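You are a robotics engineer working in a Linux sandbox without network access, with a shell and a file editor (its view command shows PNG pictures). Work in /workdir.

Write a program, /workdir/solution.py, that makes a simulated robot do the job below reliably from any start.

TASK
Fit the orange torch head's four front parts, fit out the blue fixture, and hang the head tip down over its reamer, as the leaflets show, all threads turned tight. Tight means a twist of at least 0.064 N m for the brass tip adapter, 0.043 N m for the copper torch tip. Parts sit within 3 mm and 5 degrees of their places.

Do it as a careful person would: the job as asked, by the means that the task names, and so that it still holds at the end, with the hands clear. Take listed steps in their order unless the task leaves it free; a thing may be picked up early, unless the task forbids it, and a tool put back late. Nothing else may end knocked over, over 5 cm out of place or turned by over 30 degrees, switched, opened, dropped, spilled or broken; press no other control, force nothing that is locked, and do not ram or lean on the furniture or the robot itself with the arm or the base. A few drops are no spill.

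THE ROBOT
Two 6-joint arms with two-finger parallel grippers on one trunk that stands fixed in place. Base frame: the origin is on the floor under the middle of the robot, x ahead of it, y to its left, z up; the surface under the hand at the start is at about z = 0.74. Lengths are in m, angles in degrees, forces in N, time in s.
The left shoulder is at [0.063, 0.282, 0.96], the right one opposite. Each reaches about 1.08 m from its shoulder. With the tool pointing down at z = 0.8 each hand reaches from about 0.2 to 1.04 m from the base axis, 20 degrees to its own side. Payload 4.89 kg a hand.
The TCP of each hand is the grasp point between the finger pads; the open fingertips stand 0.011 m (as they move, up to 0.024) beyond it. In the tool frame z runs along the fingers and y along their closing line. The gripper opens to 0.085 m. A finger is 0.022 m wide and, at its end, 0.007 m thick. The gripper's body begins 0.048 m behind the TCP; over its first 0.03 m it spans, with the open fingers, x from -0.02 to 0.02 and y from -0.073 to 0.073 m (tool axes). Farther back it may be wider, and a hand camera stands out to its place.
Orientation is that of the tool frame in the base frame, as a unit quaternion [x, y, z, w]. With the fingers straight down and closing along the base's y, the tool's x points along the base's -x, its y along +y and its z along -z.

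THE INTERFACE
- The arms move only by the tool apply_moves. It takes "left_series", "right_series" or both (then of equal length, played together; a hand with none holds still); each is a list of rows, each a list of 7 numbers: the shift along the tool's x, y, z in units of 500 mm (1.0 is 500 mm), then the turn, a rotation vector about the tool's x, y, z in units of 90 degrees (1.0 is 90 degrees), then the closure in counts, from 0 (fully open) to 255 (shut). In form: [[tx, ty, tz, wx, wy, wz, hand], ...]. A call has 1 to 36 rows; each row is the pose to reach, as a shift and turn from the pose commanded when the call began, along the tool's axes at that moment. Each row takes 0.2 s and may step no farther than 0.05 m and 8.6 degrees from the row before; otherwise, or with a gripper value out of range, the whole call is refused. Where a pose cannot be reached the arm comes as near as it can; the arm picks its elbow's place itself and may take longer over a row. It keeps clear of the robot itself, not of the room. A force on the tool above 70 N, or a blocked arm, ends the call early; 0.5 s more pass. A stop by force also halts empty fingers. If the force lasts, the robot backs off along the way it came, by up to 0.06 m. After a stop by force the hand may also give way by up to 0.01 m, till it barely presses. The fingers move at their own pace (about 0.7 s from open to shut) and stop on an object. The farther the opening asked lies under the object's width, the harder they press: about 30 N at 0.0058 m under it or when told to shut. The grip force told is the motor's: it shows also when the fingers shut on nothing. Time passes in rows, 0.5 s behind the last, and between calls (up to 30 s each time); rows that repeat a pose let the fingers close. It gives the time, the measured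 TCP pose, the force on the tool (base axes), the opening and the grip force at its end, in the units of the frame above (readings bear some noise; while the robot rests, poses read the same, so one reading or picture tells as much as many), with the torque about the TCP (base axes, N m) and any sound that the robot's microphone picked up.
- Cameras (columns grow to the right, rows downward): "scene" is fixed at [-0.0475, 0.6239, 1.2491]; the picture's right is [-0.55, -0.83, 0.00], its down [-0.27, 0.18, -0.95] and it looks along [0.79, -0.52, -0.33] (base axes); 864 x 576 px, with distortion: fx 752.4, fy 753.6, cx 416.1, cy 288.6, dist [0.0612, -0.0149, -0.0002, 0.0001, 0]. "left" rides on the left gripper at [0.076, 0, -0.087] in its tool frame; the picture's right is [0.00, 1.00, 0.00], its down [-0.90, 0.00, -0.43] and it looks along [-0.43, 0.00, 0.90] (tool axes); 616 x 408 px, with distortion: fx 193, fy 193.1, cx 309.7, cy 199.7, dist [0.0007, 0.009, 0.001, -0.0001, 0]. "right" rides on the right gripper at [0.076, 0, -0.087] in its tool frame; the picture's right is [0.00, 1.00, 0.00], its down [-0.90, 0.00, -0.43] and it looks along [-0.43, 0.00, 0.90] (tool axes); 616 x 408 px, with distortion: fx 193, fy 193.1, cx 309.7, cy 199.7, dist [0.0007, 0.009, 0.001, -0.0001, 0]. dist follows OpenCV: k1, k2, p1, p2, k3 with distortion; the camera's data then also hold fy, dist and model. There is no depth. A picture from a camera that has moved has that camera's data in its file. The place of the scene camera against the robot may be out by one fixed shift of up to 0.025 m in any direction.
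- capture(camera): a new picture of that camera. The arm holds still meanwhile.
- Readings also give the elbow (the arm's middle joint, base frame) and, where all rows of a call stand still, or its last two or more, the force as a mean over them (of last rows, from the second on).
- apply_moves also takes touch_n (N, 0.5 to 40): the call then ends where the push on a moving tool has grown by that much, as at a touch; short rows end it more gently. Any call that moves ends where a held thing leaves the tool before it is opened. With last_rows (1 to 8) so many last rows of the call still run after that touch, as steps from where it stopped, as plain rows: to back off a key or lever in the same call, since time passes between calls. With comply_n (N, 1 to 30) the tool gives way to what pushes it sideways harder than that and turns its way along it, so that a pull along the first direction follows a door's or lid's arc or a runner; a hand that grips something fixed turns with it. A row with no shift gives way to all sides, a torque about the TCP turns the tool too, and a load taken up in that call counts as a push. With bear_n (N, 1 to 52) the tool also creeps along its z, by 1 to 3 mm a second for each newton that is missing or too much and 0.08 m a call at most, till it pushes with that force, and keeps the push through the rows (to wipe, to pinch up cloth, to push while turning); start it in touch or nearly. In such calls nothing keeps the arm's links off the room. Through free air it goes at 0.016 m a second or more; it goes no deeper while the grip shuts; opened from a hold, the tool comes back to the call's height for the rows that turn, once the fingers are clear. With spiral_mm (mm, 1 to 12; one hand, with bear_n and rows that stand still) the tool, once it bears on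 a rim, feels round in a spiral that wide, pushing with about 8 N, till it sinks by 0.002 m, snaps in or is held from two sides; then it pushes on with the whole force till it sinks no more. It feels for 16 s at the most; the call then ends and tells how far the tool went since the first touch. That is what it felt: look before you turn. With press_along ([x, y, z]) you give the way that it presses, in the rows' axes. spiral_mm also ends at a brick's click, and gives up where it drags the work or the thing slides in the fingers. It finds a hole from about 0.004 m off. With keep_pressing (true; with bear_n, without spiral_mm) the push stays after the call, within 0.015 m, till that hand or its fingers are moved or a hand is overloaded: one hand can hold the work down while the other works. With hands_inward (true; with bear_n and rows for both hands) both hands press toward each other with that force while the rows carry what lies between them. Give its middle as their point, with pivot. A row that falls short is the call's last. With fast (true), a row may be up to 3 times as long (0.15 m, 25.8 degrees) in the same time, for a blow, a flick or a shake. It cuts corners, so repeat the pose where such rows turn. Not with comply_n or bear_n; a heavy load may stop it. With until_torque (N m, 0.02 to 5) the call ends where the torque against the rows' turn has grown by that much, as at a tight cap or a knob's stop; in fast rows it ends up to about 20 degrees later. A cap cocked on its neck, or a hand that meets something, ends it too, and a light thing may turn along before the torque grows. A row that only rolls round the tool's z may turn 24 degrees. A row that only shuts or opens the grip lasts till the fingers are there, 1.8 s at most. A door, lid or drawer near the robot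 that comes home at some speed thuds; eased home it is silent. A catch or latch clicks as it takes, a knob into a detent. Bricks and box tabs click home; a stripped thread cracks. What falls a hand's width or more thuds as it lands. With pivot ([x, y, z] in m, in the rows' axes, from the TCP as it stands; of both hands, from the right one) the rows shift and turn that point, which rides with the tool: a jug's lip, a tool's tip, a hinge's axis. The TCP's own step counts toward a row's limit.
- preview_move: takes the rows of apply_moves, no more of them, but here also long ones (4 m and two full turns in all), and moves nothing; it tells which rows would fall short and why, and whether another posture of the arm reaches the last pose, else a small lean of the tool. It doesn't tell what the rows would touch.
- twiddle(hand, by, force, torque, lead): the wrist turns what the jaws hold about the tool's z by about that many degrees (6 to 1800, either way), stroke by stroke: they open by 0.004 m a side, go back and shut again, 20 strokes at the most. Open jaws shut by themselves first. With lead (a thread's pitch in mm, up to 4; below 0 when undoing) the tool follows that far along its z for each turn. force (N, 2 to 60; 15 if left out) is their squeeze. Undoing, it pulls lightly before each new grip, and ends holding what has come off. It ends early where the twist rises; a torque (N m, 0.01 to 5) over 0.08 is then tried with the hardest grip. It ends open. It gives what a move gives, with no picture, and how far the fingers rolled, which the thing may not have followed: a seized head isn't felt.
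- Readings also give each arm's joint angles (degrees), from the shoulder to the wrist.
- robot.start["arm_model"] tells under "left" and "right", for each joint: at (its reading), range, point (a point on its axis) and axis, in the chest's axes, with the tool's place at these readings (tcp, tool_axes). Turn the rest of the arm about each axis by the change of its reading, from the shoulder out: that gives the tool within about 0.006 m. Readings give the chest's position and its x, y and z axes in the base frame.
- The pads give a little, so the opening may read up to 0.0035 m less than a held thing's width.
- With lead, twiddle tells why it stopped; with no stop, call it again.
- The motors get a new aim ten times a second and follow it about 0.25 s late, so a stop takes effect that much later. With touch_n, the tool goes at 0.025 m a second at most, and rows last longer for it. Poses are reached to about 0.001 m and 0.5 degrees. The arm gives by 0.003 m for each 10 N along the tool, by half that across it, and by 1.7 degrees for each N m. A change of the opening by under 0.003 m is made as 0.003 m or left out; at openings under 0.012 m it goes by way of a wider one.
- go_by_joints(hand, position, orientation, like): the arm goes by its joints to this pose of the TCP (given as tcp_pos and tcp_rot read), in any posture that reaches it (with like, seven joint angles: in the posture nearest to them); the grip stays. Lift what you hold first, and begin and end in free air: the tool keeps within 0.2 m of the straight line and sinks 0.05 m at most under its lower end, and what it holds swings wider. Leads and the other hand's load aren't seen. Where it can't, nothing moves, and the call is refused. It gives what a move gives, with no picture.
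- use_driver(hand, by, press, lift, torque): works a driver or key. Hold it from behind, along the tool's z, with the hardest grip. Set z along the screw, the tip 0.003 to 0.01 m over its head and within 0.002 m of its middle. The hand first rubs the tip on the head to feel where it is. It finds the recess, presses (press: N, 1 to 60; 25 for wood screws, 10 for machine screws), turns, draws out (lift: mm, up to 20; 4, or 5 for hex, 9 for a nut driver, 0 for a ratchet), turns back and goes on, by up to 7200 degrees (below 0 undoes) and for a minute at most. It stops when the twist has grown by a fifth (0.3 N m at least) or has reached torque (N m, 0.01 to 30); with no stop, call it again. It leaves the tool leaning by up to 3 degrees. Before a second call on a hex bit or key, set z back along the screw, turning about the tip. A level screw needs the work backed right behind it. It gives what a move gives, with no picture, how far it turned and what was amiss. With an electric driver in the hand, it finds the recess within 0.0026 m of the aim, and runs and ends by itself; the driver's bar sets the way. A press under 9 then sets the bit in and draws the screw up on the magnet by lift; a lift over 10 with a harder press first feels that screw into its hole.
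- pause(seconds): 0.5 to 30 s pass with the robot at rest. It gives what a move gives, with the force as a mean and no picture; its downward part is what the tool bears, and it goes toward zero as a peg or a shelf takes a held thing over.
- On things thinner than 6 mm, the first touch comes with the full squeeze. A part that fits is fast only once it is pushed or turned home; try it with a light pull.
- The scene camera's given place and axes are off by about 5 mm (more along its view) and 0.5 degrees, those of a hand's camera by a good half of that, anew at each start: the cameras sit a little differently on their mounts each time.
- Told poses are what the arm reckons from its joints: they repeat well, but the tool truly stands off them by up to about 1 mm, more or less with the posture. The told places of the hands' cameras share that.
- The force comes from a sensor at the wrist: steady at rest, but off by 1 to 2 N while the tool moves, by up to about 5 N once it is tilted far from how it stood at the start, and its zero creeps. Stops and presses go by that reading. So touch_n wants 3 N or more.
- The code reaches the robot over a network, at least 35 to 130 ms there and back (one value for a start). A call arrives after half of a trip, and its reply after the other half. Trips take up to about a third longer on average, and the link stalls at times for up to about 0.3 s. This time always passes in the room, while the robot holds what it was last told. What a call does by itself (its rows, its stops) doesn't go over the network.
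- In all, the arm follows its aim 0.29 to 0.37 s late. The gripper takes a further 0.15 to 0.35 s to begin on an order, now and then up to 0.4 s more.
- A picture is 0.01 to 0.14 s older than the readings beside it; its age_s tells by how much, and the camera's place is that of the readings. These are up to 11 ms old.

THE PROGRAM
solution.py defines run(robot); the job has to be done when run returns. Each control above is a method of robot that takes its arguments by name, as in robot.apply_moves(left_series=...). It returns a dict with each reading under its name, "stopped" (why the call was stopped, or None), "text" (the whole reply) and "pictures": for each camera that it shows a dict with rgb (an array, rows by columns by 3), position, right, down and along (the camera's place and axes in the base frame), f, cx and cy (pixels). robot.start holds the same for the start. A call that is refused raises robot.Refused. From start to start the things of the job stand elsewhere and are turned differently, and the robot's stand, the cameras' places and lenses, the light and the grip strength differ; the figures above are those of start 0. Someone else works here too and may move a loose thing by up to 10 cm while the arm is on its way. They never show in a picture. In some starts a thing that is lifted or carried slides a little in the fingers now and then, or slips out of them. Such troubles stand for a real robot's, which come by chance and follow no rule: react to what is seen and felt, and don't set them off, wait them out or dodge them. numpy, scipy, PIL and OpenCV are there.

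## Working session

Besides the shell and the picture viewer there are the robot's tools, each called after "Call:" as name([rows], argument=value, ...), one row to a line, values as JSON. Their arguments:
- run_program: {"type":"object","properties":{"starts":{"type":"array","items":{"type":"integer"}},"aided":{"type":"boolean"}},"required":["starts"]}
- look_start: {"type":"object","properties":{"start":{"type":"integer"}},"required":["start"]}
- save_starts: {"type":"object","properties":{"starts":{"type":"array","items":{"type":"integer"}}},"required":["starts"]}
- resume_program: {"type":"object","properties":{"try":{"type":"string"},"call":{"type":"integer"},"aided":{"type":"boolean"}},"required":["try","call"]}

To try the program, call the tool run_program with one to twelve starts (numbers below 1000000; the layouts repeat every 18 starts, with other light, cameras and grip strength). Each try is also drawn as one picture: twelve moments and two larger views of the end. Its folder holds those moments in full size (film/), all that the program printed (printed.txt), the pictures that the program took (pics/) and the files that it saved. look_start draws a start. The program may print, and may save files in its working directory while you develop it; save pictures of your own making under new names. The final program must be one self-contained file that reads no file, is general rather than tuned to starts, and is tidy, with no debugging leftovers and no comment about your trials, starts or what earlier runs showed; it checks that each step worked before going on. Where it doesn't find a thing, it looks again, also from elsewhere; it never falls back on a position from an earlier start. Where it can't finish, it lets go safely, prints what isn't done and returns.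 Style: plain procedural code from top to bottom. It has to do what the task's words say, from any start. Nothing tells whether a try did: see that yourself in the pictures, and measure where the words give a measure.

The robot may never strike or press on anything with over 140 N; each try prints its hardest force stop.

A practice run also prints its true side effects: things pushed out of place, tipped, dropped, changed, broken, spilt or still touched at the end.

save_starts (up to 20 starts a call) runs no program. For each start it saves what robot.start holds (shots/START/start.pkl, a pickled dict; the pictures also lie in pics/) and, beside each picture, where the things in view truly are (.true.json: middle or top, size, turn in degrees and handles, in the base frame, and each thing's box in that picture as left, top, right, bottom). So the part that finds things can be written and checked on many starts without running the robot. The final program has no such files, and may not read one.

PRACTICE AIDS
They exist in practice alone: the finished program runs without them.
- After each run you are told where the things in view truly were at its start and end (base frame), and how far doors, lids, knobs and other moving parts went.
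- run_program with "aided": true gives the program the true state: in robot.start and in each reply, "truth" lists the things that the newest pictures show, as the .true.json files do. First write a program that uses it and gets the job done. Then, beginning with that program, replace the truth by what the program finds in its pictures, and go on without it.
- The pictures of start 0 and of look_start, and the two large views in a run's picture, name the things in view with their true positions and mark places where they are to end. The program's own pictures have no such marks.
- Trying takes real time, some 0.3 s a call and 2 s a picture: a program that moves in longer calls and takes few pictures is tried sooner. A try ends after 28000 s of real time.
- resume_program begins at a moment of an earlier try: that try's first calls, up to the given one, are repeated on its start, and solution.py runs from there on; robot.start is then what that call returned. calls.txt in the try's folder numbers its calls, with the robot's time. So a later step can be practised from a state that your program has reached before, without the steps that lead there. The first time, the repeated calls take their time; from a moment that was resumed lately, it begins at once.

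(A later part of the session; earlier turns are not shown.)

View /workdir/v/hidden_043.png

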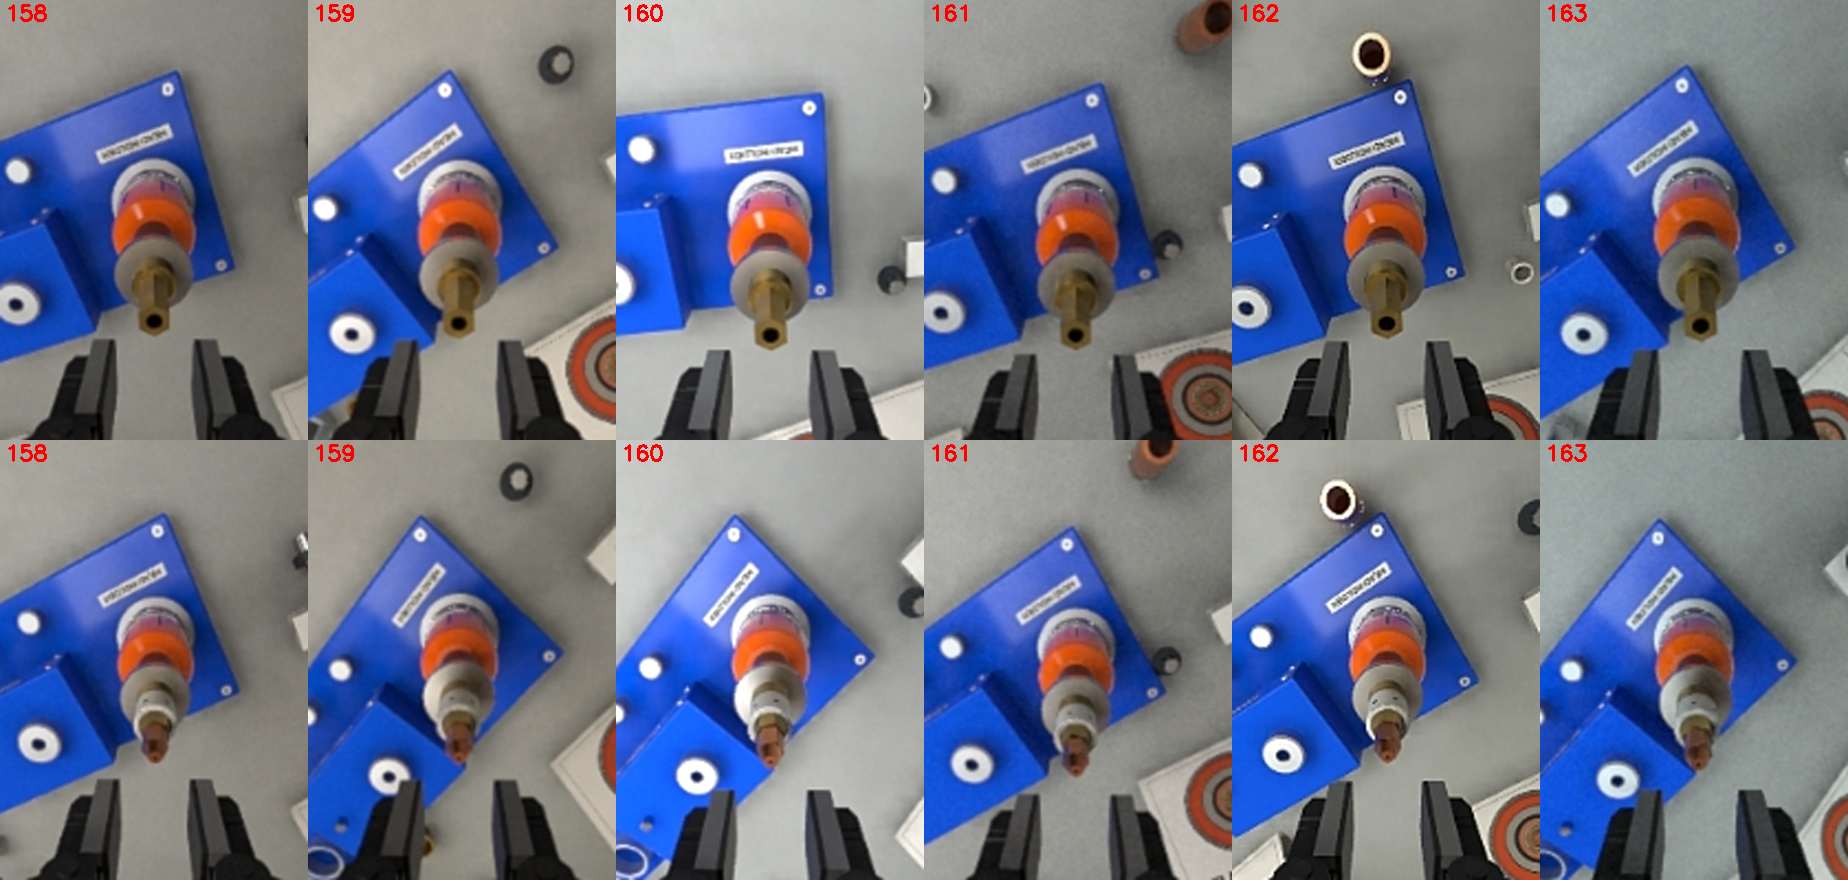

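View /workdir/v/ends_043.png

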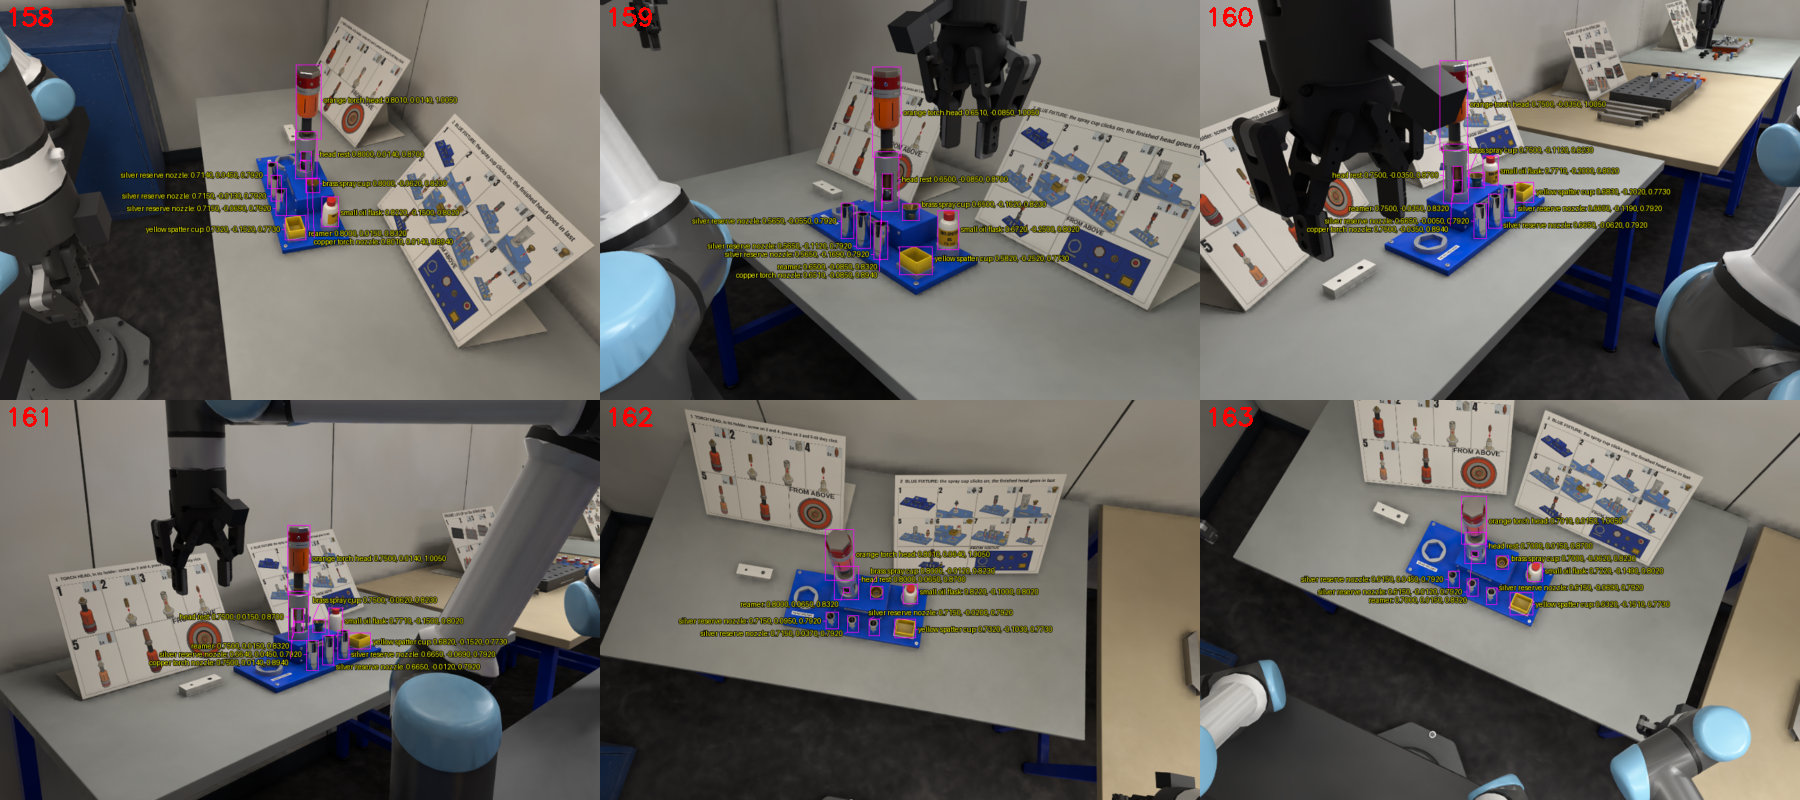

